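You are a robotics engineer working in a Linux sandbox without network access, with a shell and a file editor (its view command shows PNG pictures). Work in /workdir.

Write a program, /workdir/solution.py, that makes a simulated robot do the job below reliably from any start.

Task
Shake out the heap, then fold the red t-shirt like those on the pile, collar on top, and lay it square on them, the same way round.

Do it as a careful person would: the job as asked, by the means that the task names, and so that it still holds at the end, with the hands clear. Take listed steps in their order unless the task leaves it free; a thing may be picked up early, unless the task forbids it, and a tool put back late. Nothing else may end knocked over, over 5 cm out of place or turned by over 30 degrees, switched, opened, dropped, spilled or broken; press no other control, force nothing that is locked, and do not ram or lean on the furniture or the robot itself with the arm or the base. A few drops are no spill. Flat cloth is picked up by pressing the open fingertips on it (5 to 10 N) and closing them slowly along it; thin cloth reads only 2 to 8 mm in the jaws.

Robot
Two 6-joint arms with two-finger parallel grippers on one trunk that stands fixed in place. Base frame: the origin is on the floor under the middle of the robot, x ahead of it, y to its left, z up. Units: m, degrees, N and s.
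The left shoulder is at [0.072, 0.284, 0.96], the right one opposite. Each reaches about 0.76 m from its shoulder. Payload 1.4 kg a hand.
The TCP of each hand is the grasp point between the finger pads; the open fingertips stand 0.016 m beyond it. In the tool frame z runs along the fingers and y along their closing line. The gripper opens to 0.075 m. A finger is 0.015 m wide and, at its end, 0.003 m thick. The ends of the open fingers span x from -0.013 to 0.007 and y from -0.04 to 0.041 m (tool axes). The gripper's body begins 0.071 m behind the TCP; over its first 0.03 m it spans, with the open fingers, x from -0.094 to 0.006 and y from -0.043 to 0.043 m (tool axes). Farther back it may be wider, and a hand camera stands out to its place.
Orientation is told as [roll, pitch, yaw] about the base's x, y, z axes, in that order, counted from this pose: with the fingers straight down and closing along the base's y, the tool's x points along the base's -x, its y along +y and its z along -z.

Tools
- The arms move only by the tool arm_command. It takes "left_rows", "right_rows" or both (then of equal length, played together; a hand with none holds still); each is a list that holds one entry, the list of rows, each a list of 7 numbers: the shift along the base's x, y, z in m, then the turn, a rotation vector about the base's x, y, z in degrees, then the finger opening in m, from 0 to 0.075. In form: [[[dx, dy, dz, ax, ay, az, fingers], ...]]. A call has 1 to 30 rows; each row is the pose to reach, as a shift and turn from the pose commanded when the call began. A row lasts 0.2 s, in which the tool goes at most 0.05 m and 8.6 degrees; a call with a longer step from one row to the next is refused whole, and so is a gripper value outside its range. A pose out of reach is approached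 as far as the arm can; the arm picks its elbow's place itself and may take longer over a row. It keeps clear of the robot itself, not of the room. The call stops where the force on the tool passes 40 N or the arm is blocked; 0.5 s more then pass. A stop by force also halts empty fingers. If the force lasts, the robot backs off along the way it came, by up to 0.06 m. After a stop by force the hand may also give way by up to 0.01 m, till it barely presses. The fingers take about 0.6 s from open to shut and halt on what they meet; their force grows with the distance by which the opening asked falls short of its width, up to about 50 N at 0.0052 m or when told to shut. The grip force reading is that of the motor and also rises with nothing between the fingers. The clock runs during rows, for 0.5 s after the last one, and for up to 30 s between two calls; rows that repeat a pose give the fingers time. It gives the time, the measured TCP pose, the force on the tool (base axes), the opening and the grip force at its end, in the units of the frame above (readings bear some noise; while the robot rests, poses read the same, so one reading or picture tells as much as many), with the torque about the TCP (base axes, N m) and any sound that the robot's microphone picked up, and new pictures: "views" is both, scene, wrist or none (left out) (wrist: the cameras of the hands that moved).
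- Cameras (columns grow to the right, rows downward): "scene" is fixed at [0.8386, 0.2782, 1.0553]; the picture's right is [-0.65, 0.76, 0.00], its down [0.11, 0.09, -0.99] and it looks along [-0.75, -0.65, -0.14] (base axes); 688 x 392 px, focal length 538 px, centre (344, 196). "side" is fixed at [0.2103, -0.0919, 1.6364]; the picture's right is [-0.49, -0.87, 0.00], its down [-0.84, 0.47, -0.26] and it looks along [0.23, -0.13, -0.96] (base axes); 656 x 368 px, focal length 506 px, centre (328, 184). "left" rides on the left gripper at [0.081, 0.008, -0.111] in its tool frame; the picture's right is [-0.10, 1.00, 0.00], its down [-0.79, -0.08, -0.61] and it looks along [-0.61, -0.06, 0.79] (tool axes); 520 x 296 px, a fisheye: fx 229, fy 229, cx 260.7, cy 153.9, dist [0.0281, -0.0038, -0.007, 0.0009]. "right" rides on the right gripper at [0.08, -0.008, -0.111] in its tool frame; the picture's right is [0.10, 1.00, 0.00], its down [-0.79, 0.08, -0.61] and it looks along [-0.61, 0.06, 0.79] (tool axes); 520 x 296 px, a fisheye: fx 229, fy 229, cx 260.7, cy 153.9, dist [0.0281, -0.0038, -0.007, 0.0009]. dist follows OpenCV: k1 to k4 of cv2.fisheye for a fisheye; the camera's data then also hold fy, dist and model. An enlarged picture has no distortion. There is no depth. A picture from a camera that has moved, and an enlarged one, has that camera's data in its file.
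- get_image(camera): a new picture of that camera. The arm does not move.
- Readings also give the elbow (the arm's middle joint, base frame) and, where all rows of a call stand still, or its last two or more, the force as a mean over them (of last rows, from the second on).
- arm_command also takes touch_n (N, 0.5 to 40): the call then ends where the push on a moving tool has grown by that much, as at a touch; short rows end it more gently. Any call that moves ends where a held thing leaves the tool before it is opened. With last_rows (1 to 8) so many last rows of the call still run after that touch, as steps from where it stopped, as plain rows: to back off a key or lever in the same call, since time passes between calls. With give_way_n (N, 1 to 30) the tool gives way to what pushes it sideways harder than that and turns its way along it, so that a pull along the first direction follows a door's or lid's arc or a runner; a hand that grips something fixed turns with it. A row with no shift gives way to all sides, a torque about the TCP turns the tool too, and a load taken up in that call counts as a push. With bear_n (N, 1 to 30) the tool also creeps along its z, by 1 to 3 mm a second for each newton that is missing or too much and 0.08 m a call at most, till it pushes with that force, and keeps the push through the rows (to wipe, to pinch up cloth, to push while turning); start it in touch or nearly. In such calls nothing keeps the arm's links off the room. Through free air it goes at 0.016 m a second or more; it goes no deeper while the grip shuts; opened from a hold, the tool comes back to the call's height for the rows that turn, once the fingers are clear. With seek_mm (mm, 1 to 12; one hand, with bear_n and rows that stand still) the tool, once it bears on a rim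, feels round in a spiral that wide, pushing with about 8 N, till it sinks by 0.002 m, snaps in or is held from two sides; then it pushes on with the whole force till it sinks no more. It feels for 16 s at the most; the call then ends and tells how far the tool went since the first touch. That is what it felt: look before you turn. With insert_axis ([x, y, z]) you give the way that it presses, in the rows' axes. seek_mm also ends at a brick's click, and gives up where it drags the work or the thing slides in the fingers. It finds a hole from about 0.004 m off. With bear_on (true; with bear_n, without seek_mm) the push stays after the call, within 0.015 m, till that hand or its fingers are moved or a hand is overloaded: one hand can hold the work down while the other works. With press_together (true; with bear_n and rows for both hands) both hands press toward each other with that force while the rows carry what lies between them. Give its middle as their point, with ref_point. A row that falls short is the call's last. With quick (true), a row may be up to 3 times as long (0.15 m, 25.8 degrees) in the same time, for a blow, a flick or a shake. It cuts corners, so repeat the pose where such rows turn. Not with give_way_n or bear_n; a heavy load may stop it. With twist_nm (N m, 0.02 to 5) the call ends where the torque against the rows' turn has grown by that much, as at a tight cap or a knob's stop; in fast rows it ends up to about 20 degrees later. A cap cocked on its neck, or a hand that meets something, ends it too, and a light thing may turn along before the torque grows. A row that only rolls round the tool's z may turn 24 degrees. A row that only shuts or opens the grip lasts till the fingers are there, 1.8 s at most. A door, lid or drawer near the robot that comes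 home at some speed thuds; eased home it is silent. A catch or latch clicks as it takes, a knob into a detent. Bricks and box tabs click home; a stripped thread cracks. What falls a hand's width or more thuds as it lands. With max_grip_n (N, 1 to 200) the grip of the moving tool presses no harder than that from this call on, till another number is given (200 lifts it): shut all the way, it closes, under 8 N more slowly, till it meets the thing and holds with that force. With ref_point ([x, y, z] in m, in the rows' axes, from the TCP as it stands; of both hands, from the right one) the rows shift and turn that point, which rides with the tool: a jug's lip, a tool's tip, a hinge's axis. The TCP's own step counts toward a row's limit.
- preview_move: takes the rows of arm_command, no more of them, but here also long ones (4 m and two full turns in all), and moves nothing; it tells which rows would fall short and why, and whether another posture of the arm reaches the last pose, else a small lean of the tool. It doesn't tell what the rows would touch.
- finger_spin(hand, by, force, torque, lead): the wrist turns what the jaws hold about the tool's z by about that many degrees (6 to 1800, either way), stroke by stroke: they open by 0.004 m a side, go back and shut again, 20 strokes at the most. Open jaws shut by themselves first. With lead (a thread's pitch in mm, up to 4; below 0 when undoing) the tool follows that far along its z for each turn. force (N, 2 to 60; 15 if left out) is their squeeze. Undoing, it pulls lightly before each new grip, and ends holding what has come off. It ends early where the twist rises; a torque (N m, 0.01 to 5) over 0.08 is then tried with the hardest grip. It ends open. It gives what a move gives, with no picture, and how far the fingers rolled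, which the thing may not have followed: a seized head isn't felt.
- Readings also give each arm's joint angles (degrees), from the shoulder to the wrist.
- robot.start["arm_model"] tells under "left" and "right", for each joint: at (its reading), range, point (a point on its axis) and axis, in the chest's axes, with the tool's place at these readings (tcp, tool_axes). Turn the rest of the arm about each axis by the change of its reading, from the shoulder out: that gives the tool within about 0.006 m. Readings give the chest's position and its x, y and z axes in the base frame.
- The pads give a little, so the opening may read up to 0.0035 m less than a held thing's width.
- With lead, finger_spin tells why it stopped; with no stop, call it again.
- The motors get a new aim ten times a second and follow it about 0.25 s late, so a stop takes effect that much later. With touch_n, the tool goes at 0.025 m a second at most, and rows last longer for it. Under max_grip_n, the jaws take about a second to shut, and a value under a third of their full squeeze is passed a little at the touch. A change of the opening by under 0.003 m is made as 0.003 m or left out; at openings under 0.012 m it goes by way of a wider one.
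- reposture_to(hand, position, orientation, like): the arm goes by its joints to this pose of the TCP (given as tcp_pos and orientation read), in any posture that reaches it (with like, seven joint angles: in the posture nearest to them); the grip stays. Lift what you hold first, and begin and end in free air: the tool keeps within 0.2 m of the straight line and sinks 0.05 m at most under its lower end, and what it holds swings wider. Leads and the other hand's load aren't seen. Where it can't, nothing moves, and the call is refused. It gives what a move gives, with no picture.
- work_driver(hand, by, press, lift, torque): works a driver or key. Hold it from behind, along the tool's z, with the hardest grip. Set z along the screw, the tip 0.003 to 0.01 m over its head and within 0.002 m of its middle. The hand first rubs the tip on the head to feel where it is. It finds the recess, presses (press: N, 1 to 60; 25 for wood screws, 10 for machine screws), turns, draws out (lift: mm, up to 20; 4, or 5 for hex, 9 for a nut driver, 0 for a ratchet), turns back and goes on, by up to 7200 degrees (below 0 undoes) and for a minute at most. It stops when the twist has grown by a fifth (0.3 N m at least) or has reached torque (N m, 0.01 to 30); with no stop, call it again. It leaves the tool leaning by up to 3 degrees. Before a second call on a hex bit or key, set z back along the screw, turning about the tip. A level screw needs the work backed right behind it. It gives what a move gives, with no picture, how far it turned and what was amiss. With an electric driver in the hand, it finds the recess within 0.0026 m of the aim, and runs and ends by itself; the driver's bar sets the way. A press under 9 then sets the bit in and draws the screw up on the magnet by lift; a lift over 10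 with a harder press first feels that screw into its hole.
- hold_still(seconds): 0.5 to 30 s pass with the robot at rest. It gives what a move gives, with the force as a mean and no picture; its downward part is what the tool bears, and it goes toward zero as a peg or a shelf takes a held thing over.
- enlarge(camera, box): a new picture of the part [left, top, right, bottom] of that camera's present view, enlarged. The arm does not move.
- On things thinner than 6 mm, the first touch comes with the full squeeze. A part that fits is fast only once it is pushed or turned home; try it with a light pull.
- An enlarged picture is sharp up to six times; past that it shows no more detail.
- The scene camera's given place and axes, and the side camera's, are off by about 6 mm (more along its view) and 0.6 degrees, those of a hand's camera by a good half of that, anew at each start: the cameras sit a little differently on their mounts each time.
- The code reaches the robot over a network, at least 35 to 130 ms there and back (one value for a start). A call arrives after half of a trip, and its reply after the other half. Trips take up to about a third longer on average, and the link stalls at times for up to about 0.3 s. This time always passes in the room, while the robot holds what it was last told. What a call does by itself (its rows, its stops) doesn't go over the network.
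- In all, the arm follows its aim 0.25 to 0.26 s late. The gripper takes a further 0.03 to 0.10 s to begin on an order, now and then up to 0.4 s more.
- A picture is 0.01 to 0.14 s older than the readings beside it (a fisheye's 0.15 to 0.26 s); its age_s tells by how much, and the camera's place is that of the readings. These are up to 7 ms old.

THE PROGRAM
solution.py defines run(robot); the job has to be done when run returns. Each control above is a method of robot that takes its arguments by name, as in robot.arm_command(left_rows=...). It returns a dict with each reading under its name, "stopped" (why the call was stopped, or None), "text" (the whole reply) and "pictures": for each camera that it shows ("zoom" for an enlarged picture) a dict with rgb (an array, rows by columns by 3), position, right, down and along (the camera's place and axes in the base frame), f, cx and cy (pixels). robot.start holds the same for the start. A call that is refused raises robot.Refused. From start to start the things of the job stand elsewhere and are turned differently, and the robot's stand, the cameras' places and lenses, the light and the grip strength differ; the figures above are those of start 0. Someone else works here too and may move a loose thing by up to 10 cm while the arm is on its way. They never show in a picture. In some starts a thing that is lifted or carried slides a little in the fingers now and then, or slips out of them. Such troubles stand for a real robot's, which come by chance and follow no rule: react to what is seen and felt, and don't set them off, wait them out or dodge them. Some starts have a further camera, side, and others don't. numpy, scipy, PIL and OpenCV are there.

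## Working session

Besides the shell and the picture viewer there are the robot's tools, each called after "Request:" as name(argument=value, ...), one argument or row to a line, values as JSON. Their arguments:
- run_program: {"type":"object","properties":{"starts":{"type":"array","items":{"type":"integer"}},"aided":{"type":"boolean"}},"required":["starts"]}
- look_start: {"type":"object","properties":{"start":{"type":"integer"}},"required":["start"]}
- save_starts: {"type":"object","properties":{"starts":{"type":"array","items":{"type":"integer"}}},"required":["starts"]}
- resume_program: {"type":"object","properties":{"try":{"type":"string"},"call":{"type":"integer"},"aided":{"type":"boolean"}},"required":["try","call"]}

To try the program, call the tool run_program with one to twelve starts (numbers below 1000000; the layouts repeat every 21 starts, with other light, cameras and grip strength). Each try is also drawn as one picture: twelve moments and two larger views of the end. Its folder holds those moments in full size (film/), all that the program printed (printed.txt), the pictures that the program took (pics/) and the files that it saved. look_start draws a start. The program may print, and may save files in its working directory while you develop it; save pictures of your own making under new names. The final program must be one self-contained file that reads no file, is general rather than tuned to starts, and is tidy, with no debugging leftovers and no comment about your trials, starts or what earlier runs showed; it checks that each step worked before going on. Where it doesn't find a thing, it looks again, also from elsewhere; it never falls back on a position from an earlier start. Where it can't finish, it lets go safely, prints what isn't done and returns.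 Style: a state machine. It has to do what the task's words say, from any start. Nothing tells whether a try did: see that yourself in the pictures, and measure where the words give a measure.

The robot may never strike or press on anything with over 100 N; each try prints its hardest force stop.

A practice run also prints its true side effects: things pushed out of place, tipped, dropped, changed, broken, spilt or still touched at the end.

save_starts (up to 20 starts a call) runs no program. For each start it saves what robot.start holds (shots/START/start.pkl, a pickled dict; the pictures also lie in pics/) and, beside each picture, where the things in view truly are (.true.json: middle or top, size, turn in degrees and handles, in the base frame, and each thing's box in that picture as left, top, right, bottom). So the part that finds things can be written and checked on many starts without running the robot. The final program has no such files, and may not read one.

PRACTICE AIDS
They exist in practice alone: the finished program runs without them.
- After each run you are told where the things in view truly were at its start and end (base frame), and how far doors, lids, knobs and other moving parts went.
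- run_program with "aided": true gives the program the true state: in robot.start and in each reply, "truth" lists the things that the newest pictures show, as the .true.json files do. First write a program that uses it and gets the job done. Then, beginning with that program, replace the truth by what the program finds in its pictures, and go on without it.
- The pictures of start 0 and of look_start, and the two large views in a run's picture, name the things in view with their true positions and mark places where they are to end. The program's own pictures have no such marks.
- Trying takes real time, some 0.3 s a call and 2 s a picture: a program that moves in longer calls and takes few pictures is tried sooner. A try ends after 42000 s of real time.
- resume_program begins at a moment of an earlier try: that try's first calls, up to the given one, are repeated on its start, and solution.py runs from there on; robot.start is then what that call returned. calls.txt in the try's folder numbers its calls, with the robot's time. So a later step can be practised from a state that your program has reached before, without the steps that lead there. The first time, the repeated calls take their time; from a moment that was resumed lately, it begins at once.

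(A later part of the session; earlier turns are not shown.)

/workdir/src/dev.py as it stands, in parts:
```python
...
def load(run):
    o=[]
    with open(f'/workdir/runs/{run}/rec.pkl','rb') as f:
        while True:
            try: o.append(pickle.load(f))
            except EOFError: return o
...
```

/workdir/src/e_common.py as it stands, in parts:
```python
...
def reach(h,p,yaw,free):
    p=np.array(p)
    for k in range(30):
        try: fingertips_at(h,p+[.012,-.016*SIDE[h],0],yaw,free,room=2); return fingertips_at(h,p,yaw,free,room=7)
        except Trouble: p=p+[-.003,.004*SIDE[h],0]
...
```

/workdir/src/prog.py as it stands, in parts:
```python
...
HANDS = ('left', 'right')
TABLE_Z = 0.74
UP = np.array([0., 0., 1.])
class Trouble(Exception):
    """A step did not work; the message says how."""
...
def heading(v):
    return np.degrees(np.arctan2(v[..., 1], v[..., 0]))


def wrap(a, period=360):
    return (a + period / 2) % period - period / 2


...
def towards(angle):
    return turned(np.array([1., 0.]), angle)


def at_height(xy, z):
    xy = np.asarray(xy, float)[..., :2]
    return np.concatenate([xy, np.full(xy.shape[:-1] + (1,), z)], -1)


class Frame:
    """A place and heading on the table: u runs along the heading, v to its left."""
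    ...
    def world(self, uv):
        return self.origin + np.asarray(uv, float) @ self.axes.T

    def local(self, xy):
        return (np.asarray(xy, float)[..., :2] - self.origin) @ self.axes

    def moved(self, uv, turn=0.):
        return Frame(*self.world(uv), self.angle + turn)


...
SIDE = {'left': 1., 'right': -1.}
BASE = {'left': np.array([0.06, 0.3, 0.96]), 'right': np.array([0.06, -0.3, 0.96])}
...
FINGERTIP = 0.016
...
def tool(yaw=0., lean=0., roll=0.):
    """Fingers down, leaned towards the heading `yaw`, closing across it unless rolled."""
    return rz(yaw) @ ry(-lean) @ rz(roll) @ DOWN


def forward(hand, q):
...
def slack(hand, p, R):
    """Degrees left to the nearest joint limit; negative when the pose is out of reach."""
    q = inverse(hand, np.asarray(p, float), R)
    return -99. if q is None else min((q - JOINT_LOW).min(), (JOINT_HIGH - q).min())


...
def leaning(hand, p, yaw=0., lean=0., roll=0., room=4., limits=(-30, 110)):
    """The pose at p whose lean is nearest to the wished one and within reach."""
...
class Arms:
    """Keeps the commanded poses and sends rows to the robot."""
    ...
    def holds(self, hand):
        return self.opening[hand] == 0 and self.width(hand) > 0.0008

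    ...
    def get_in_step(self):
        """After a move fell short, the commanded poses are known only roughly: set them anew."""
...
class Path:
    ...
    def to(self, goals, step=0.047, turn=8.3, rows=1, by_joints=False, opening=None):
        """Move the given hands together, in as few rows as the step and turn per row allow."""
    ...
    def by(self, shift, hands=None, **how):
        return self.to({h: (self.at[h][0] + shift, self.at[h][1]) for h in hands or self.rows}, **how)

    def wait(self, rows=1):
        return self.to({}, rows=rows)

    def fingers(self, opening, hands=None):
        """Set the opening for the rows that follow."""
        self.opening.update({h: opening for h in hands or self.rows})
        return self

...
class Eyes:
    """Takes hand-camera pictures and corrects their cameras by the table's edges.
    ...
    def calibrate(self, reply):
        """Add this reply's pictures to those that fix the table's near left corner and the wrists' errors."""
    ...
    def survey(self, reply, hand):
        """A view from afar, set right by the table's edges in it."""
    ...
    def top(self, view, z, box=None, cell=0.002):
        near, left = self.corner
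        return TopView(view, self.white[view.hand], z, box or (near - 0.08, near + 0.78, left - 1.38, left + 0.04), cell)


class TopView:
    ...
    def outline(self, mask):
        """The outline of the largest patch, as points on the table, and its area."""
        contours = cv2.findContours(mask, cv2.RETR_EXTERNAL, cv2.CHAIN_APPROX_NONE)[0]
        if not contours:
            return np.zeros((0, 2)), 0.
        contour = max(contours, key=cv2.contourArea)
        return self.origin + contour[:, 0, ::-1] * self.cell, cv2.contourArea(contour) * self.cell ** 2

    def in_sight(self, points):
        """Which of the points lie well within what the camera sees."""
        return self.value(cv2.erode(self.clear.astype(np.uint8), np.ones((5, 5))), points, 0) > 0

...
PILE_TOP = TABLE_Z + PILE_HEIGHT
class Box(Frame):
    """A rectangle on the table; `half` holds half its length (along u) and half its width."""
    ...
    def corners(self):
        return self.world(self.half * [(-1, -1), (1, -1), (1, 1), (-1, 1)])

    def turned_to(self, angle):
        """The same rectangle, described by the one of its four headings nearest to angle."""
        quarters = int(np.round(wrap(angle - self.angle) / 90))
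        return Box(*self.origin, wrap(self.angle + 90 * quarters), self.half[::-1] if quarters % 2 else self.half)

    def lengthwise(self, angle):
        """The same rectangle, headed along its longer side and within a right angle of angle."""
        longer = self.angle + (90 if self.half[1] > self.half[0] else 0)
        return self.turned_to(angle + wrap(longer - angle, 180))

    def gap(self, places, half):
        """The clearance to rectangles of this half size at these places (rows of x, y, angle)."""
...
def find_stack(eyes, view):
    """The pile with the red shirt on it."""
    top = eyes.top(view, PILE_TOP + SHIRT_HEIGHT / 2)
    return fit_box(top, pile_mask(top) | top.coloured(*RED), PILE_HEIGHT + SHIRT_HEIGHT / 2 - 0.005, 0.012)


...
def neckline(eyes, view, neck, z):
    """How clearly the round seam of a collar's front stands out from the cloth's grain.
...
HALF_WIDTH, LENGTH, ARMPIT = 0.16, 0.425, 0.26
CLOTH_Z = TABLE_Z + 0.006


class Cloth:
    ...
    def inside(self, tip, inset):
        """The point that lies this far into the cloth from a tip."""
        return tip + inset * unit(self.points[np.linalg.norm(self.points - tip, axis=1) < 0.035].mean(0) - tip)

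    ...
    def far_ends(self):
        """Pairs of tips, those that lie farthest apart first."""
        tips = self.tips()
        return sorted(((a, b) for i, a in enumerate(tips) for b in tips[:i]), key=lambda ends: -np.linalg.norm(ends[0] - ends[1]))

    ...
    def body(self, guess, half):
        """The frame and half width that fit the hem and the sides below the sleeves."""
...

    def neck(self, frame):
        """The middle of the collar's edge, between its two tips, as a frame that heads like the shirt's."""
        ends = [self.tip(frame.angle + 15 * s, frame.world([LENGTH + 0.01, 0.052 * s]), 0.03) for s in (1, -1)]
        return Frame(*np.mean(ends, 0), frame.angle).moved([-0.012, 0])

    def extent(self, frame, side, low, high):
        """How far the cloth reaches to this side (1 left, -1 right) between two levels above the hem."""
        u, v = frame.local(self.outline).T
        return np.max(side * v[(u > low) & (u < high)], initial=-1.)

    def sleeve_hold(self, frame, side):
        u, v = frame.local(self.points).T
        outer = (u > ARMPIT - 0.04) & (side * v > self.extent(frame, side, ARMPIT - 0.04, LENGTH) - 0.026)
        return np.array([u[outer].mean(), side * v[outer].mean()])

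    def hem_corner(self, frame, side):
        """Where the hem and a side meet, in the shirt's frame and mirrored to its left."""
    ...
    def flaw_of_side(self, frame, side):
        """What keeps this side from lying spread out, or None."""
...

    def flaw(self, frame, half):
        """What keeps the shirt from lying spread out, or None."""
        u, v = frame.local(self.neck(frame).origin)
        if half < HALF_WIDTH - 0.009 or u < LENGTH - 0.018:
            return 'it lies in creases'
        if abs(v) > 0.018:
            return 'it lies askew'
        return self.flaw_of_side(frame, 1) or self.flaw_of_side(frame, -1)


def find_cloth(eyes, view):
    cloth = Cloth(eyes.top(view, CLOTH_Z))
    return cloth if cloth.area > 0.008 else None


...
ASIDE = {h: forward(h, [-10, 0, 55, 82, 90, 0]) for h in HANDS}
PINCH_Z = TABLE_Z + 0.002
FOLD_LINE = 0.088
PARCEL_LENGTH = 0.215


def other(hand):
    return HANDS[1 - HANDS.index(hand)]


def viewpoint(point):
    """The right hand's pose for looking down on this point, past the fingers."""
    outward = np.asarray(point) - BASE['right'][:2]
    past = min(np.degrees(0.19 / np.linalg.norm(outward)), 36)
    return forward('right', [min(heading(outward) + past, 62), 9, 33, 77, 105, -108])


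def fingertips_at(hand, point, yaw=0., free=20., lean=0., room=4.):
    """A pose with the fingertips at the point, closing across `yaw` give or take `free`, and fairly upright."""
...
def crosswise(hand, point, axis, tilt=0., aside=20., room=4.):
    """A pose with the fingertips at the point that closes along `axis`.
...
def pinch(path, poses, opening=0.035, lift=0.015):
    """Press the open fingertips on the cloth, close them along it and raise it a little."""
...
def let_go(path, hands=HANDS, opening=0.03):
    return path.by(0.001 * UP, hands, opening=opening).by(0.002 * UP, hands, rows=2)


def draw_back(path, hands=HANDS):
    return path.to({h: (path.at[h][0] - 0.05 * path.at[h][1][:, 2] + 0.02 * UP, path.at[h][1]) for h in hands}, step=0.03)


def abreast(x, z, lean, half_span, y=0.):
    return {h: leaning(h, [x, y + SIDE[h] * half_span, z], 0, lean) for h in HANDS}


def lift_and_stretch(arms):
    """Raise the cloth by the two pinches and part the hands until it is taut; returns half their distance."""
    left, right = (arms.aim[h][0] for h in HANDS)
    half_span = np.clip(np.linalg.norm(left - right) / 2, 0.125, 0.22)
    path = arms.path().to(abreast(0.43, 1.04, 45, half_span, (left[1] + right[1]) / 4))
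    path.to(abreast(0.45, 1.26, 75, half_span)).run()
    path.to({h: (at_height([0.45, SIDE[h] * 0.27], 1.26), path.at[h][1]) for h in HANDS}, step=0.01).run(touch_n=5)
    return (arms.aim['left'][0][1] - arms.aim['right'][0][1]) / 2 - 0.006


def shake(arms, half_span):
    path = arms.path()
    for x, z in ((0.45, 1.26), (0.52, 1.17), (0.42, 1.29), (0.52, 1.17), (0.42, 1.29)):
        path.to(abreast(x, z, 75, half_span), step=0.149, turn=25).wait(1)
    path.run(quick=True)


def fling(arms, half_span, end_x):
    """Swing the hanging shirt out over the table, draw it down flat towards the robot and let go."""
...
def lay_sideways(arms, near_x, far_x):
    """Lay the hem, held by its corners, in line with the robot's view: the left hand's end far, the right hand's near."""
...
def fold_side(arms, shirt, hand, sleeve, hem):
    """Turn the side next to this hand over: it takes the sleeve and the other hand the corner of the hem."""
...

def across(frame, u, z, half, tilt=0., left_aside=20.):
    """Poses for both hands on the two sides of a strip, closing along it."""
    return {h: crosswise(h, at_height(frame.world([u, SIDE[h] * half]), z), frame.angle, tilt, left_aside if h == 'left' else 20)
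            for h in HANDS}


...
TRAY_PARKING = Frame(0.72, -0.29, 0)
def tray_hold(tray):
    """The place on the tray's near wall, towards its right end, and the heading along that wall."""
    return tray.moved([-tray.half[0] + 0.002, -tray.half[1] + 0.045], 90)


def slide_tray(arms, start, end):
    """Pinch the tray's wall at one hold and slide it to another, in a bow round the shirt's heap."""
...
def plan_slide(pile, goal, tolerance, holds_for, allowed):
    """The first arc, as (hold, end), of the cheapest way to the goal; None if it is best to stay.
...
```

```bash
cd /workdir
python3 - <<'E'
p=open('src/p6_moves.py').read()
a=p.index("def across(")
p=p[:a]+'''def across(frame, u, z, half, tilt=0., aside=20.):
    """Poses for both hands on the two sides of a strip, closing along it."""
    return {h: crosswise(h, at_height(frame.world([u, SIDE[h] * half]), z), frame.angle, tilt, aside) for h in HANDS}


def come_from_the_sides(arms, poses, opening):
    wide = {h: (p + [0, SIDE[h] * 0.05, 0.08], R) for h, (p, R) in poses.items()}
    return arms.path().fingers(opening).to(wide, by_joints=True)


def fold_hem_to_collar(arms, strip, half):
    """Draw the strip nearer by its hem, then turn the hem over to the collar."""
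    half, start, end = half - 0.016, 0.012, 0.40
    poses = across(strip, start, PINCH_Z, half)
    path = come_from_the_sides(arms, poses, 0.035)
    pinch(path, poses)
    strip = strip.moved([min(0.225 - strip.origin[0], 0), 0])
    path.to(across(strip, start, 0.765, half), step=0.03)
    for share, z, tilt in ((0.08, 0.83, 0), (0.25, 0.89, -10), (0.5, 0.915, -20), (0.78, 0.87, -30), (0.93, 0.81, -30), (1, 0.78, -30)):
        path.to(across(strip, start + share * (end - start), z, half, tilt), step=0.04)
    let_go(path).to(across(strip, end + 0.025, 0.795, half, -30)).by(0.06 * UP)
    path.to({h: (path.at[h][0] + [-0.08, SIDE[h] * 0.08, 0.03], path.at[h][1]) for h in HANDS}).run()


def swing_round(arms, parcel, near_x):
    """Pinch the left end of the fold and lead it round, so that the folded shirt trails half round on the table."""
    def at(point, turn, z):
        azimuth = heading(point - BASE['right'][:2])
        for lean in range(0, 50, 2):
            R = tool(azimuth, lean, parcel.angle - 60 + turn - azimuth)
            p = at_height(point, z) - FINGERTIP * R[:, 2]
            if slack('right', p, R) > 4:
                break
        return {'right': (p, R)}

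    hold, radius, first_turn = parcel.world(parcel.half * [-1, 1] + [0.018, -0.02]), 0.16, 30
    path = arms.path('right')
    pinch(path, at(hold, 0, PINCH_Z + 0.006), opening=0.05, lift=0.012)
    nearest = np.array([near_x, hold[1] - 0.03])
    path.to(at(nearest, first_turn, TABLE_Z + 0.02), step=0.025)
    pivot = nearest - radius * towards(parcel.angle + 140 + first_turn)
    for turn in np.linspace(first_turn, 180 - parcel.angle, 11)[1:]:
        path.to(at(pivot + radius * towards(parcel.angle + 140 + turn), turn, TABLE_Z + 0.02), step=0.025)
    draw_back(let_go(path.wait(1), ['right']), ['right']).run()


def lay_on_pile(arms, fold, z, inward, pile):
    """Lift the folded shirt by its fold and lay it on the pile, the collar first and facing up.

    `fold` lies in the middle of the fold, at height z, and heads away from the robot;
    the shirt lies beyond it (inward 1) or before it (inward -1).
    """
    def at(frame, u, height, tilt):
        return across(frame, u, height, 0.074, tilt, 35)

    poses = at(fold, 0.016 * inward, z + 0.008, 15 * inward)
    path = come_from_the_sides(arms, poses, 0.05)
    pinch(path, poses, opening=0.05, lift=0.02)
    for u, height in ((0.04, 0.13), (0.1, 0.23), (0.08, 0.28)):
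        path.to(at(fold, u * inward, z + height, 10), step=0.04)
    collar = pile.moved([PARCEL_LENGTH / 2 + 0.012, 0])
    path.to(at(collar, 0.04, PILE_TOP + PARCEL_LENGTH + 0.02, 10), step=0.04).wait(1)
    path.to(at(collar, 0.035, PILE_TOP + PARCEL_LENGTH - 0.01, 10), step=0.02).wait(2)
    for angle in (20, 40, 60, 78, 90):
        c, s = abs(np.cos(np.radians(angle))), np.sin(np.radians(angle))
        path.to(at(collar, 0.035 - (PARCEL_LENGTH + 0.02) * s ** 1.35,
                   PILE_TOP + 0.018 + (PARCEL_LENGTH - 0.028) * c ** 1.35, 10 + angle / 4.5), step=0.03)
    let_go(path.wait(2), opening=0.035).to(at(collar, -PARCEL_LENGTH - 0.015, PILE_TOP + 0.05, 30), step=0.02).by(0.06 * UP)
    path.by([0, 0.12, 0.04], ['left']).run()
'''
p=p.replace('''    path = arms.path()
    path.to(abreast(0.42, 1.0, 40, half_span)) if arms.aim['left'][0][2] < 1 else None
''','''    path = arms.path()
    if arms.aim['left'][0][2] < 1:
        path.to(abreast(0.42, 1.0, 40, half_span))
''')
open('src/p6_moves.py','w').write(p)
p=open('src/p7_slide.py').read()
p=p.replace("return tray.moved([-tray.half[0] + 0.002, -tray.half[1] + 0.045], 90)","tray = tray.lengthwise(45)\n    return tray.moved(tray.half * [-1, 1] + [0.045, -0.002])")
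open('src/p7_slide.py','w').write(p)
E
cat > src/p8_job.py <<'E'


# ----------------------------------------------------------------- the job

MIDDLE, RIGHT, FAR_RIGHT = np.array([(0.48, 0.), (0.5, -0.33), (0.52, -0.72)])
WORK_AREA = Box(0.55, 0., 0, [0.35, 0.24])
CLEAR_NECKLINE = 4.5
MOST_VISITS = {'inspect_shirt': 14, 'fetch_pile': 12, 'return_pile': 14}


class Job:
    """A state machine: each state looks, checks what was done before, takes one step and returns the next state."""

    def __init__(self, robot):
        self.arms, self.eyes = Arms(robot), Eyes(robot)
        self.visits = Counter()
        self.tray = self.tray_home = self.pile = self.pile_home = None
        self.shirt_at, self.shirt, self.parcel = RIGHT, None, None
        self.hem_shakes, self.other_face, self.sideways = 0, None, None
        self.pile_away, self.stacked, self.given_up = False, False, False
        self.not_done = []

    def run(self):
        state = self.find_table
        while state:
            self.visits[state.__name__] += 1
            if self.visits[state.__name__] > MOST_VISITS.get(state.__name__, 6):
                state = self.give_up(state)
                continue
            try:
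                state = state()
            except Trouble as trouble:
                print(f'{state.__name__}: {trouble}')
                self.free_hands()
        print('Not done: ' + '; '.join(self.not_done) if self.not_done else 'The shirt lies folded on the pile.')

    def give_up(self, state):
        """Note what is left undone and go on to what can still be put back."""
        if state == self.finish:
            return None
        if state == self.return_tray:
            self.not_done.append('the tray is not back in its place')
            return self.finish
        if state == self.return_pile:
            self.not_done.append('the pile is not back in its place')
        else:
            self.not_done.append(f'the shirt is not folded on the pile ({state.__name__} failed)')
        self.given_up = True
        if self.pile_away and state != self.return_pile:
            return self.return_pile
        return self.return_tray if self.tray_home else self.finish

    def free_hands(self):
        """Put down whatever the hands still hold, and raise them."""
        arms = self.arms
        for _ in range(3):
            try:
                path = arms.path()
                carrying = [h for h in HANDS if arms.holds(h) and arms.aim[h][0][2] > TABLE_Z + 0.2]
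                if len(carrying) == 1:
                    idle = other(carrying[0])
                    path.fingers(0.04, [idle]).to({idle: ASIDE[idle]}, by_joints=True)
                for x, z, lean in ((0.55, 1.15, 75), (0.56, 0.9, 45), (self.hem_x + 0.06, 0.78, 10)) if carrying else ():
                    poses = abreast(x, z, lean, 0.125 * (len(carrying) - 1), 0.05 * self.pile_away)
                    path.to({h: poses[h] for h in carrying})
                low = [h for h in HANDS if path.at[h][0][2] < TABLE_Z + 0.2]
                draw_back(let_go(path), low).by(0.04 * UP, low).run(max_grip_n=200)
                return arms.get_in_step()
            except Trouble as trouble:
                print(f'freeing the hands: {trouble}')

    # ---- looking

    @property
    def hem_x(self):
        """How far from the robot to lay the hem."""
        return np.clip(self.eyes.corner[0] + 0.025, 0.26, 0.41)

    def look(self, point):
        goals = {'right': viewpoint(point)}
        if np.linalg.norm(self.arms.aim['left'][0] - ASIDE['left'][0]) > 0.02:
            goals['left'] = ASIDE['left']
        path = self.arms.path(*goals).to(goals, by_joints=True, opening=0.).wait(2)
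        return self.eyes.survey(path.run(views='wrist'), 'right')

    def find(self, name, finder, point):
        """Look for a thing where it should be, then all along the table; returns it and the view."""
        for place in (point, point + [0, 0.12], point - [0, 0.12], MIDDLE, RIGHT, FAR_RIGHT):
            view = self.look(place)
            thing = finder(self.eyes, view)
            if thing:
                return thing, view
        raise Trouble(f'the {name} is not to be seen')

    def find_shirt(self):
        cloth, view = self.find('shirt', find_cloth, self.shirt_at)
        middle = cloth.points.mean(0)
        if cloth.top.in_sight(cloth.outline).mean() < 0.95 and np.linalg.norm(middle - self.shirt_at) > 0.04:
            cloth, view = self.find('shirt', find_cloth, middle)
        self.shirt_at = cloth.points.mean(0)
        return cloth, view

    # ---- making room

    def find_table(self):
        arms, eyes = self.arms, self.eyes
        if not eyes.calibrate(arms.reply):
            swing = 12 * self.visits['find_table']
            goals = {'left': forward('left', [swing - 30, 2, 44, 81, 60, 112]), 'right': viewpoint(MIDDLE - [0, swing / 500])}
            if not eyes.calibrate(arms.path().to(goals, by_joints=True, opening=0.).wait(2).run(views='wrist')):
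                raise Trouble("the table's corner is not to be seen")
        near, left = eyes.corner
        goals = {'left': leaning('left', [max(near + 0.02, 0.27), left - 0.08, 0.83], 0, -16), 'right': viewpoint(MIDDLE)}
        eyes.calibrate(arms.path().to(goals, by_joints=True, opening=0.).wait(2).run(views='wrist'))
        return self.park_tray

    def park_tray(self):
        """Slide the tray out of the only place that both hands reach."""
        self.tray = self.find('tray', find_tray, self.tray.origin if self.tray else MIDDLE)[0].lengthwise(45)
        if WORK_AREA.gap(self.tray.place, self.tray.half) > 0:
            return self.inspect_shirt
        self.tray_home = self.tray_home or self.tray
        slide_tray(self.arms, tray_hold(self.tray), TRAY_PARKING)
        self.tray = Box(*TRAY_PARKING.moved([0.085, -0.1]).place, self.tray.half)
        return self.park_tray

    # ---- spreading the shirt out

    def inspect_shirt(self):
        """Judge how the shirt lies, and take the step that brings it nearer to lying flat on its face."""
        cloth, view = self.find_shirt()
        sideways, self.sideways = self.sideways, None
        if sideways:
            return self.shake_by_hem(cloth, [cloth.tip(125, sideways[0]), cloth.tip(55, sideways[1])])
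        length = np.ptp(cloth.outline[:, 0])
        (near_hem, near_likeness), (far_hem, far_likeness) = cloth.hem(0), cloth.hem(180)
        if length > 0.35 and near_likeness > max(0.45, far_likeness) and self.hem_shakes < 4:
            left, right = corners = sorted(near_hem, key=lambda tip: -tip[1])
            self.shirt, half = cloth.body(Frame(*(left + right) / 2, heading(left - right) - 90), HALF_WIDTH)
            flaw = cloth.flaw(self.shirt, half)
            if not flaw and self.face_up(cloth, view):
                return self.turn_over(cloth, corners)
            if flaw or abs(self.shirt.angle) > 8 or np.linalg.norm(self.shirt.origin - [self.hem_x, 0]) > 0.05:
                print(f'shaking again: {flaw or "it lies out of place"}')
                return self.shake_by_hem(cloth, corners)
            return self.fold_left
        if length > 0.19 and far_likeness > 0.45 and self.hem_shakes < 4:
            return self.shake_by_hem(cloth, sorted(far_hem, key=lambda tip: -tip[1]))
        return self.shake_by_ends(cloth)

    def face_up(self, cloth, view):
        """Whether the front of the collar shows; once both faces have been seen, it is the one that shows it better."""
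        clearness = neckline(self.eyes, view, cloth.neck(self.shirt), CLOTH_Z)
        face_up = clearness > (CLEAR_NECKLINE if self.other_face is None else self.other_face)
        if face_up:
            self.other_face = clearness
        return face_up

    def grips(self, cloth, tips, inset, yaws, free):
        return {h: fingertips_at(h, at_height(cloth.inside(tip, inset), PINCH_Z), yaw, free) for h, tip, yaw in zip(HANDS, tips, yaws)}

    def take(self, poses, opening):
        path = self.arms.path().fingers(opening)
        path.to({h: (p + [0, SIDE[h] * 0.04, 0.13], R) for h, (p, R) in poses.items()}, by_joints=True)
        pinch(path, poses, opening, lift=0.03)
        self.shirt_at = MIDDLE

    def shake_by_ends(self, cloth):
        """Take the heap by the two tips that lie farthest apart and shake it out."""
        self.hem_shakes, self.other_face = 0, None
        pairs = cloth.far_ends()
        for tips in pairs[:max(3, len(pairs) // 15)]:
            tips = sorted(tips, key=lambda tip: -tip[1])
            try:
                poses = self.grips(cloth, tips, 0.008, [heading(tip - BASE[h][:2]) for h, tip in zip(HANDS, tips)], 30)
            except Trouble:
                continue
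            self.take(poses, 0.03)
            half_span = lift_and_stretch(self.arms)
            shake(self.arms, half_span)
            fling(self.arms, half_span, self.hem_x + 0.02)
            return self.inspect_shirt
        return self.draw_to_middle(cloth)

    def draw_to_middle(self, cloth):
        """Only one hand reaches the shirt: it lays it where both do."""
        hand = 'left' if self.shirt_at[1] > 0 else 'right'
        tip = cloth.tip(heading(np.array([self.hem_x, 0]) - self.shirt_at))
        point = at_height(cloth.inside(tip, 0.012), PINCH_Z)
        path = self.arms.path().to({other(hand): ASIDE[other(hand)]}, by_joints=True)
        pinch(path, {hand: fingertips_at(hand, point, heading(point - BASE[hand]), 60)}, lift=0.03)
        path.to({hand: leaning(hand, [self.hem_x + 0.12, -SIDE[hand] * 0.06, 0.79], SIDE[hand] * -40)}, step=0.035)
        draw_back(let_go(path, [hand]), [hand]).run()
        self.shirt_at = MIDDLE
        return self.inspect_shirt

    def shake_by_hem(self, cloth, corners):
        self.hem_shakes += 1
        in_line = abs(corners[0][1] - corners[1][1]) < 0.12
        try:
            poses = self.grips(cloth, corners, 0.014, (-55, 35) if in_line else (0, 0), 15 if in_line else 25)
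        except Trouble:
            return self.shake_by_ends(cloth)
        self.take(poses, 0.04)
        fling(self.arms, HALF_WIDTH - 0.012, self.hem_x + 0.015)
        return self.inspect_shirt

    def turn_over(self, cloth, corners):
        """Lay the hem down sideways, so that the hands can then change corners."""
        self.take(self.grips(cloth, corners, 0.014, (0, 0), 25), 0.04)
        near_x = max(self.hem_x + 0.015, 0.29)
        far_x = min(near_x + 0.27, 0.65)
        lay_sideways(self.arms, near_x, far_x)
        self.hem_shakes, self.sideways = 0, [np.array([near_x, 0]), np.array([far_x, 0])]
        return self.inspect_shirt

    # ---- folding

    def start_over(self, flaw):
        print(f'starting over: {flaw}')
        self.hem_shakes, self.stacked = 0, False
        return self.return_pile if self.pile_away else self.inspect_shirt

    def fold_left(self):
        return self.fold('left', self.fold_right)

    def fold_right(self):
        return self.fold('right', self.fold_in_half)

    def fold(self, hand, then):
        cloth, side = self.find_shirt()[0], SIDE[hand]
        shirt = self.shirt = cloth.follow(self.shirt, side)
        flaw = cloth.flaw_of_side(shirt, side) or hand == 'right' and cloth.flaw_of_fold(shirt, 1)
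        if flaw:
            return self.start_over(flaw)
        fold_side(self.arms, shirt, hand, cloth.sleeve_hold(shirt, side), cloth.hem_corner(shirt, side) + [0.016, -0.011])
        return then

    def fold_in_half(self):
        cloth = self.find_shirt()[0]
        strip, half = cloth.body(self.shirt, FOLD_LINE)
        strip = Frame(*strip.origin, heading(cloth.neck(self.shirt).origin - strip.origin))
        flaw = cloth.flaw_of_fold(strip, 1) or cloth.flaw_of_fold(strip, -1)
        if flaw:
            return self.start_over(flaw)
        fold_hem_to_collar(self.arms, strip, max(half, 0.08))
        self.shirt_at = np.array([0.55, strip.origin[1]])
        return self.turn_round

    def find_parcel(self, angle):
        """The folded shirt, headed for its collar, which lies roughly this way; None if it has come undone."""
        view = self.find_shirt()[1]
        parcel = find_parcel(self.eyes, view, TABLE_Z)
        parcel = parcel and parcel.turned_to(angle)
        return parcel if parcel and (abs(2 * parcel.half - [PARCEL_LENGTH, 2 * FOLD_LINE]) < 0.03).all() else None

    def turn_round(self):
        """Turn the folded shirt so that, flipped onto the pile, it has its collar where the pile's are."""
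        parcel = self.find_parcel(0)
        if not parcel:
            return self.start_over('the folded shirt is not square')
        swing_round(self.arms, parcel, max(0.29, self.eyes.corner[0] - 0.02))
        self.shirt_at = MIDDLE
        return self.check_turn

    def check_turn(self):
        self.parcel = self.find_parcel(180)
        if not self.parcel or abs(wrap(self.parcel.angle - 180)) > 25:
            return self.start_over('the folded shirt did not turn as a whole')
        return self.fetch_pile

    # ---- stacking

    def slide_pile(self, goal, tolerance, holds_for, move, obstacles):
        """Slide the pile one arc further; returns False once it is at the goal, or can't come nearer."""
        def allowed(places):
            free = [box.gap(places, self.pile.half) > 0.02 for box in obstacles if box]
            return np.all(free + [places[:, 0] > self.eyes.corner[0] + 0.05], axis=0)

        plan = plan_slide(self.pile, goal, np.array(tolerance), holds_for, allowed)
        if plan:
            self.pile_away = True
            move(self.arms, plan[0], self.pile.place, plan[1])
            self.pile = Box(*plan[1], self.pile.half)
        return bool(plan)

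    def fetch_pile(self):
        pile, view = self.find('pile', find_pile, self.pile.origin if self.pile else FAR_RIGHT)
        if not self.pile_away:
            pile = pile.lengthwise(0)
            ends = [neckline(self.eyes, view, pile.moved([sign * pile.half[0], 0], 90 - 90 * sign), PILE_TOP) for sign in (1, -1)]
            self.pile = self.pile_home = pile.turned_to(pile.angle + (180 if ends[1] > max(2 * ends[0], CLEAR_NECKLINE) else 0))
        self.pile = Box(*pile.lengthwise(self.pile.angle).place, self.pile_home.half)
        beside = self.parcel.corners()[:, 1].min() - self.pile.half[1] - 0.045
        goal = np.array([max(0.42, self.eyes.corner[0] + 0.08), min(beside, -0.22), 0])
        if self.slide_pile(goal, (0.02, 0.015, 6), tow_holds, tow, [self.tray, self.parcel]):
            return self.fetch_pile
        if np.linalg.norm(self.pile.origin - goal[:2]) > 0.06:
            raise Trouble('the pile cannot be brought within reach of both hands')
        return self.stack

    def stack(self):
        parcel = self.find_parcel(self.parcel.angle)
        if not parcel:
            return self.start_over('the folded shirt has come undone')
        lay_on_pile(self.arms, parcel.moved([-parcel.half[0], 0], 180 * np.sign(-parcel.angle)), TABLE_Z, -1, self.pile)
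        return self.check_stack

    def check_stack(self):
        parcel = find_parcel(self.eyes, self.look(self.pile.origin), PILE_TOP)
        parcel = parcel and parcel.turned_to(self.pile.angle)
        if not parcel or (abs(parcel.half - self.pile.half) > 0.02).any():
            self.shirt_at = self.pile.origin
            return self.start_over('the shirt came undone on the pile')
        if abs(self.pile.local(parcel.corners()) - self.pile.local(self.pile.corners())).max() > 0.03 and self.visits['check_stack'] < 3:
            lay_on_pile(self.arms, parcel.moved([-parcel.half[0], 0]), PILE_TOP, 1, self.pile)
            return self.check_stack
        self.stacked = True
        return self.return_pile

    # ---- tidying up

    def return_pile(self):
        pile = self.find('pile', find_stack if self.stacked else find_pile, self.pile.origin)[0]
        self.pile = Box(*pile.turned_to(self.pile.angle).place, self.pile_home.half)
        if self.slide_pile(self.pile_home.place, (0.014, 0.014, 7), push_holds, push, [self.tray]):
            return self.return_pile
        if np.linalg.norm(self.pile.origin - self.pile_home.origin) > 0.045:
            raise Trouble('the pile cannot be pushed to its place')
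        self.pile_away = False
        return self.return_tray if self.stacked or self.given_up else self.inspect_shirt

    def return_tray(self):
        home = self.tray_home
        if home:
            self.tray = self.find('tray', find_tray, self.tray.origin)[0].lengthwise(45)
        if not home or np.linalg.norm(self.tray.origin - home.origin) < 0.025 and abs(self.tray.angle - home.angle) < 14:
            return self.finish
        slide_tray(self.arms, tray_hold(self.tray), tray_hold(home))
        self.tray = home
        return self.return_tray

    def finish(self):
        self.arms.path().to(ASIDE, by_joints=True, opening=0.04).run()


def run(robot):
    Job(robot).run()
E
python3 - <<'E'
p=open('/workdir/src/p5_shirt.py').read()
p=p.replace('''    def neck(self, frame):''','''    def follow(self, frame, side):
        """The shirt's frame again, by the hem, the collar and the side that is still spread out."""
        u, v = frame.local(self.outline).T
        hem, edge = (u < 0.03) & (abs(v) < 0.06), (u > 0.06) & (u < ARMPIT - 0.04) & (side * v > FOLD_LINE + 0.03)
        if min(hem.sum(), edge.sum()) < 10:
            return frame
        origin = frame.world([np.median(u[hem]), np.median(v[edge]) - side * HALF_WIDTH])
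        return Frame(*origin, heading(self.neck(frame).origin - origin))

    def neck(self, frame):''')
p=p.replace('''    def flaw(self, frame, half):''','''    def flaw_of_fold(self, frame, side):
        """What is wrong with this side, which has been turned over, or None."""
        widths = [self.extent(frame, side, u, u + 0.06) for u in np.arange(0.02, 0.36, 0.06)]
        if max(widths) > FOLD_LINE + 0.024 or min(widths) < FOLD_LINE - 0.028:
            return 'a side is not folded straight'

    def flaw(self, frame, half):''')
p=p.replace("CLOTH_Z = TABLE_Z + 0.006\n","CLOTH_Z = TABLE_Z + 0.006\nFOLD_LINE, PARCEL_LENGTH = 0.088, 0.215\n")
open('/workdir/src/p5_shirt.py','w').write(p)
p=open('/workdir/src/p6_moves.py').read().replace("FOLD_LINE = 0.088\nPARCEL_LENGTH = 0.215\n","")
open('/workdir/src/p6_moves.py','w').write(p)
E
python3 build.py && cat > /tmp/t8.py <<'E'
import sys,glob; sys.path.insert(0,'/workdir/src'); sys.path.insert(0,'/workdir')
from dev import *
from prog import *
E=Eyes(None); E.calibrate(load('008_start13')[0][3]); E.calibrate(load('011_start13')[1][3])
def views(run):
    L=load(run)
    for i,(n,name,kw,r) in enumerate(L):
        if name=='enlarge': yield n-1,L[i-1][3],r
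F=None
for run in('011_start13','016_start13','022_start13','024_start13'):
    for n,r,z in views(run):
        v=E.survey(r,'right'); c=find_cloth(E,v); print(run,n,'area %.3f'%c.area,'len %.3f'%np.ptp(c.outline[:,0]),'hem %.2f %.2f'%(c.hem(0)[1],c.hem(180)[1]))
        if F is None:
            l,rr=sorted(c.hem(0)[0],key=lambda t:-t[1]); F,half=c.body(Frame(*(l+rr)/2,heading(l-rr)-90),.16); print('  ',F.place,half,F.local(c.neck(F).origin),c.flaw(F,half),[(c.sleeve_hold(F,s),c.hem_corner(F,s)) for s in(1,-1)],c.follow(F,1).place)
            class R:
                def enlarge(s,**k): return z
            E.robot=R(); print('   neck',neckline(E,v,c.neck(F),CLOTH_Z),[neckline(E,v,c.neck(F).moved([-d,0]),CLOTH_Z) for d in(.06,.12,.2)])
        elif run.startswith('016') and c.area>.09: G=c.follow(F,-1); print('  ',G.place,c.flaw_of_side(G,-1),c.flaw_of_fold(G,1),c.sleeve_hold(G,-1),c.hem_corner(G,-1))
        elif run.startswith('016') and c.area>.06: S,h=c.body(G,.088); print('  ',S.place,h,heading(c.neck(G).origin-S.origin),c.flaw_of_fold(S,1),c.flaw_of_fold(S,-1))
        elif not run.startswith('011'):
            for nm,b in(('parcel',find_parcel(E,v,TABLE_Z)),('on pile',find_parcel(E,v,PILE_TOP)),('stack',find_stack(E,v))):
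                if b: b=b.turned_to(0); print('  ',nm,b.place,2*b.half)
E
python3 /tmp/t8.py; grep stroke runs/02[24]_start13/log.txt | cut -c1-200
```

```text
011_start13 11 area 0.139 len 0.432 hem 0.88 0.49
runs/022_start13/log.txt:stroke [ 0.571 -0.627] 21 [-0.075 -0.055] 150 0.22 None pred [ 0.467 -0.463] -76 true ([0.478, -0.463, 0.771], -66.0) ([0.463, -0.487, 0.75], -60.0)
runs/022_start13/log.txt:stroke [ 0.478 -0.463] -66 [ 0.075 -0.055] 210 0.22 None pred [ 0.46  -0.269] -163 true ([0.457, -0.253, 0.771], 219.0) ([0.432, -0.246, 0.75], 225.0)
runs/022_start13/log.txt:stroke [ 0.457 -0.253] -141 [-0.075  0.055] 60 0.055 None pred [ 0.453 -0.307] -167 true ([0.454, -0.302, 0.771], 192.0) ([0.43, -0.288, 0.75], 198.0)
runs/022_start13/log.txt:stroke [ 0.454 -0.302] -168 [ 0.067 -0.09 ] 60 0.13 90 pred [ 0.489 -0.419] -98 true ([0.493, -0.351, 0.771], 257.0) ([0.467, -0.366, 0.75], 264.0)
runs/022_start13/log.txt:stroke [ 0.493 -0.351] -103 [-0.115  0.   ] -30 0.31 0 pred [ 0.508 -0.628] -11 true ([0.505, -0.48, 0.771], -25.0) ([0.502, -0.49, 0.75], -28.0)
runs/022_start13/log.txt:stroke [ 0.505 -0.48 ] -25 [-0.089  0.09 ] 294 0.175 270 pred [ 0.562 -0.641] 16 true ([0.591, -0.638, 0.771], -9.0) ([0.583, -0.648, 0.75], -13.0)
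runs/024_start13/log.txt:stroke [ 0.571 -0.627 21.   ] [ 0.074 -0.025] pred [  0.424  -0.426 118.15 ] true ([0.477, -0.429, 0.771], 136.0) ([0.487, -0.428, 0.75], 133.0)
runs/024_start13/log.txt:stroke [  0.477  -0.429 136.   ] [-0.04  -0.046] pred [  0.461  -0.276 177.144] true ([0.459, -0.291, 0.771], 179.0) ([0.462, -0.282, 0.75], 176.0)
runs/024_start13/log.txt:stroke [  0.459  -0.291 179.   ] [-0.068 -0.054] pred [ 0.443 -0.532 70.14 ] true ([0.47, -0.53, 0.771], 81.0) ([0.483, -0.534, 0.75], 79.0)
runs/024_start13/log.txt:stroke [ 0.47 -0.53 81.  ] [ 0.076 -0.01 ] pred [ 0.578 -0.635 26.097] true ([0.577, -0.55, 0.771], 31.0) ([0.578, -0.561, 0.75], 28.0)
runs/024_start13/log.txt:stroke [ 0.577 -0.55  31.   ] [ 0.006 -0.049] pred [ 0.572 -0.625 20.899] true ([0.578, -0.549, 0.771], 25.0) ([0.579, -0.559, 0.75], 23.0)
runs/024_start13/log.txt:stroke [ 0.578 -0.549 25.   ] [-0.008 -0.041] pred [ 0.572 -0.625 20.899] true ([0.572, -0.543, 0.771], 20.0) ([0.573, -0.549, 0.75], 18.0)Traceback (most recent call last):
  File "/tmp/t8.py", line 14, in <module>
    l,rr=sorted(c.hem(0)[0],key=lambda t:-t[1]); F,half=c.body(Frame(*(l+rr)/2,heading(l-rr)-90),.16); print('  ',F.place,half,F.local(c.neck(F).origin),c.flaw(F,half),[(c.sleeve_hold(F,s),c.hem_corner(F,s)) for s in(1,-1)],c.follow(F,1).place)
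                                                                                                                                                         ~~~~~~^^^^^^^^
  File "/workdir/src/prog.py", line 797, in flaw
    return self.flaw_of_side(frame, 1) or self.flaw_of_side(frame, -1)
           ~~~~~~~~~~~~~~~~~^^^^^^^^^^
  File "/workdir/src/prog.py", line 778, in flaw_of_side
    if self.depth(frame.world([LENGTH - 0.05, side * 0.11])) < 0:
       ~~~~~~~~~~^^^^^^^^^^^^^^^^^^^^^^^^^^^^^^^^^^^^^^^^^^^
  File "/workdir/src/prog.py", line 695, in depth
    return self.top.value(self._depth + 1, points) - 1
           ~~~~~~~~~~~~~~^^^^^^^^^^^^^^^^^^^^^^^^^
  File "/workdir/src/prog.py", line 553, in value
    return sample(image, ((points - self.origin) / self.cell)[..., ::-1], order)
  File "/workdir/src/prog.py", line 348, in sample
    return map_coordinates(image, [pixels[..., 1], pixels[..., 0]], order=order)
    raise RuntimeError('input and output rank must be > 0')
RuntimeError: input and output rank must be > 0
```

```bash
cd /workdir && ls && wc -l src/*.py && cat build.py
```

```text
build.py
calib_an.py
coll.py
exp
fake.py
hand_masks.pkl
layouts.py
mont.py
pics
res.py
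runs
shots
show.py
solution.py
src
start0
top.py
view
vs2.py
vsearch.py
   194 src/base.py
    39 src/dev.py
    91 src/e_common.py
   162 src/p1_geom.py
   129 src/p2_arms.py
   262 src/p3_cam.py
   115 src/p4_things.py
   134 src/p5_shirt.py
   229 src/p6_moves.py
   166 src/p7_slide.py
   348 src/p8_job.py
  1545 src/prog.py
  3414 total
import glob
open('/workdir/src/prog.py','w').write(''.join(open(f).read() for f in sorted(glob.glob('/workdir/src/p[0-9]_*.py'))))
```

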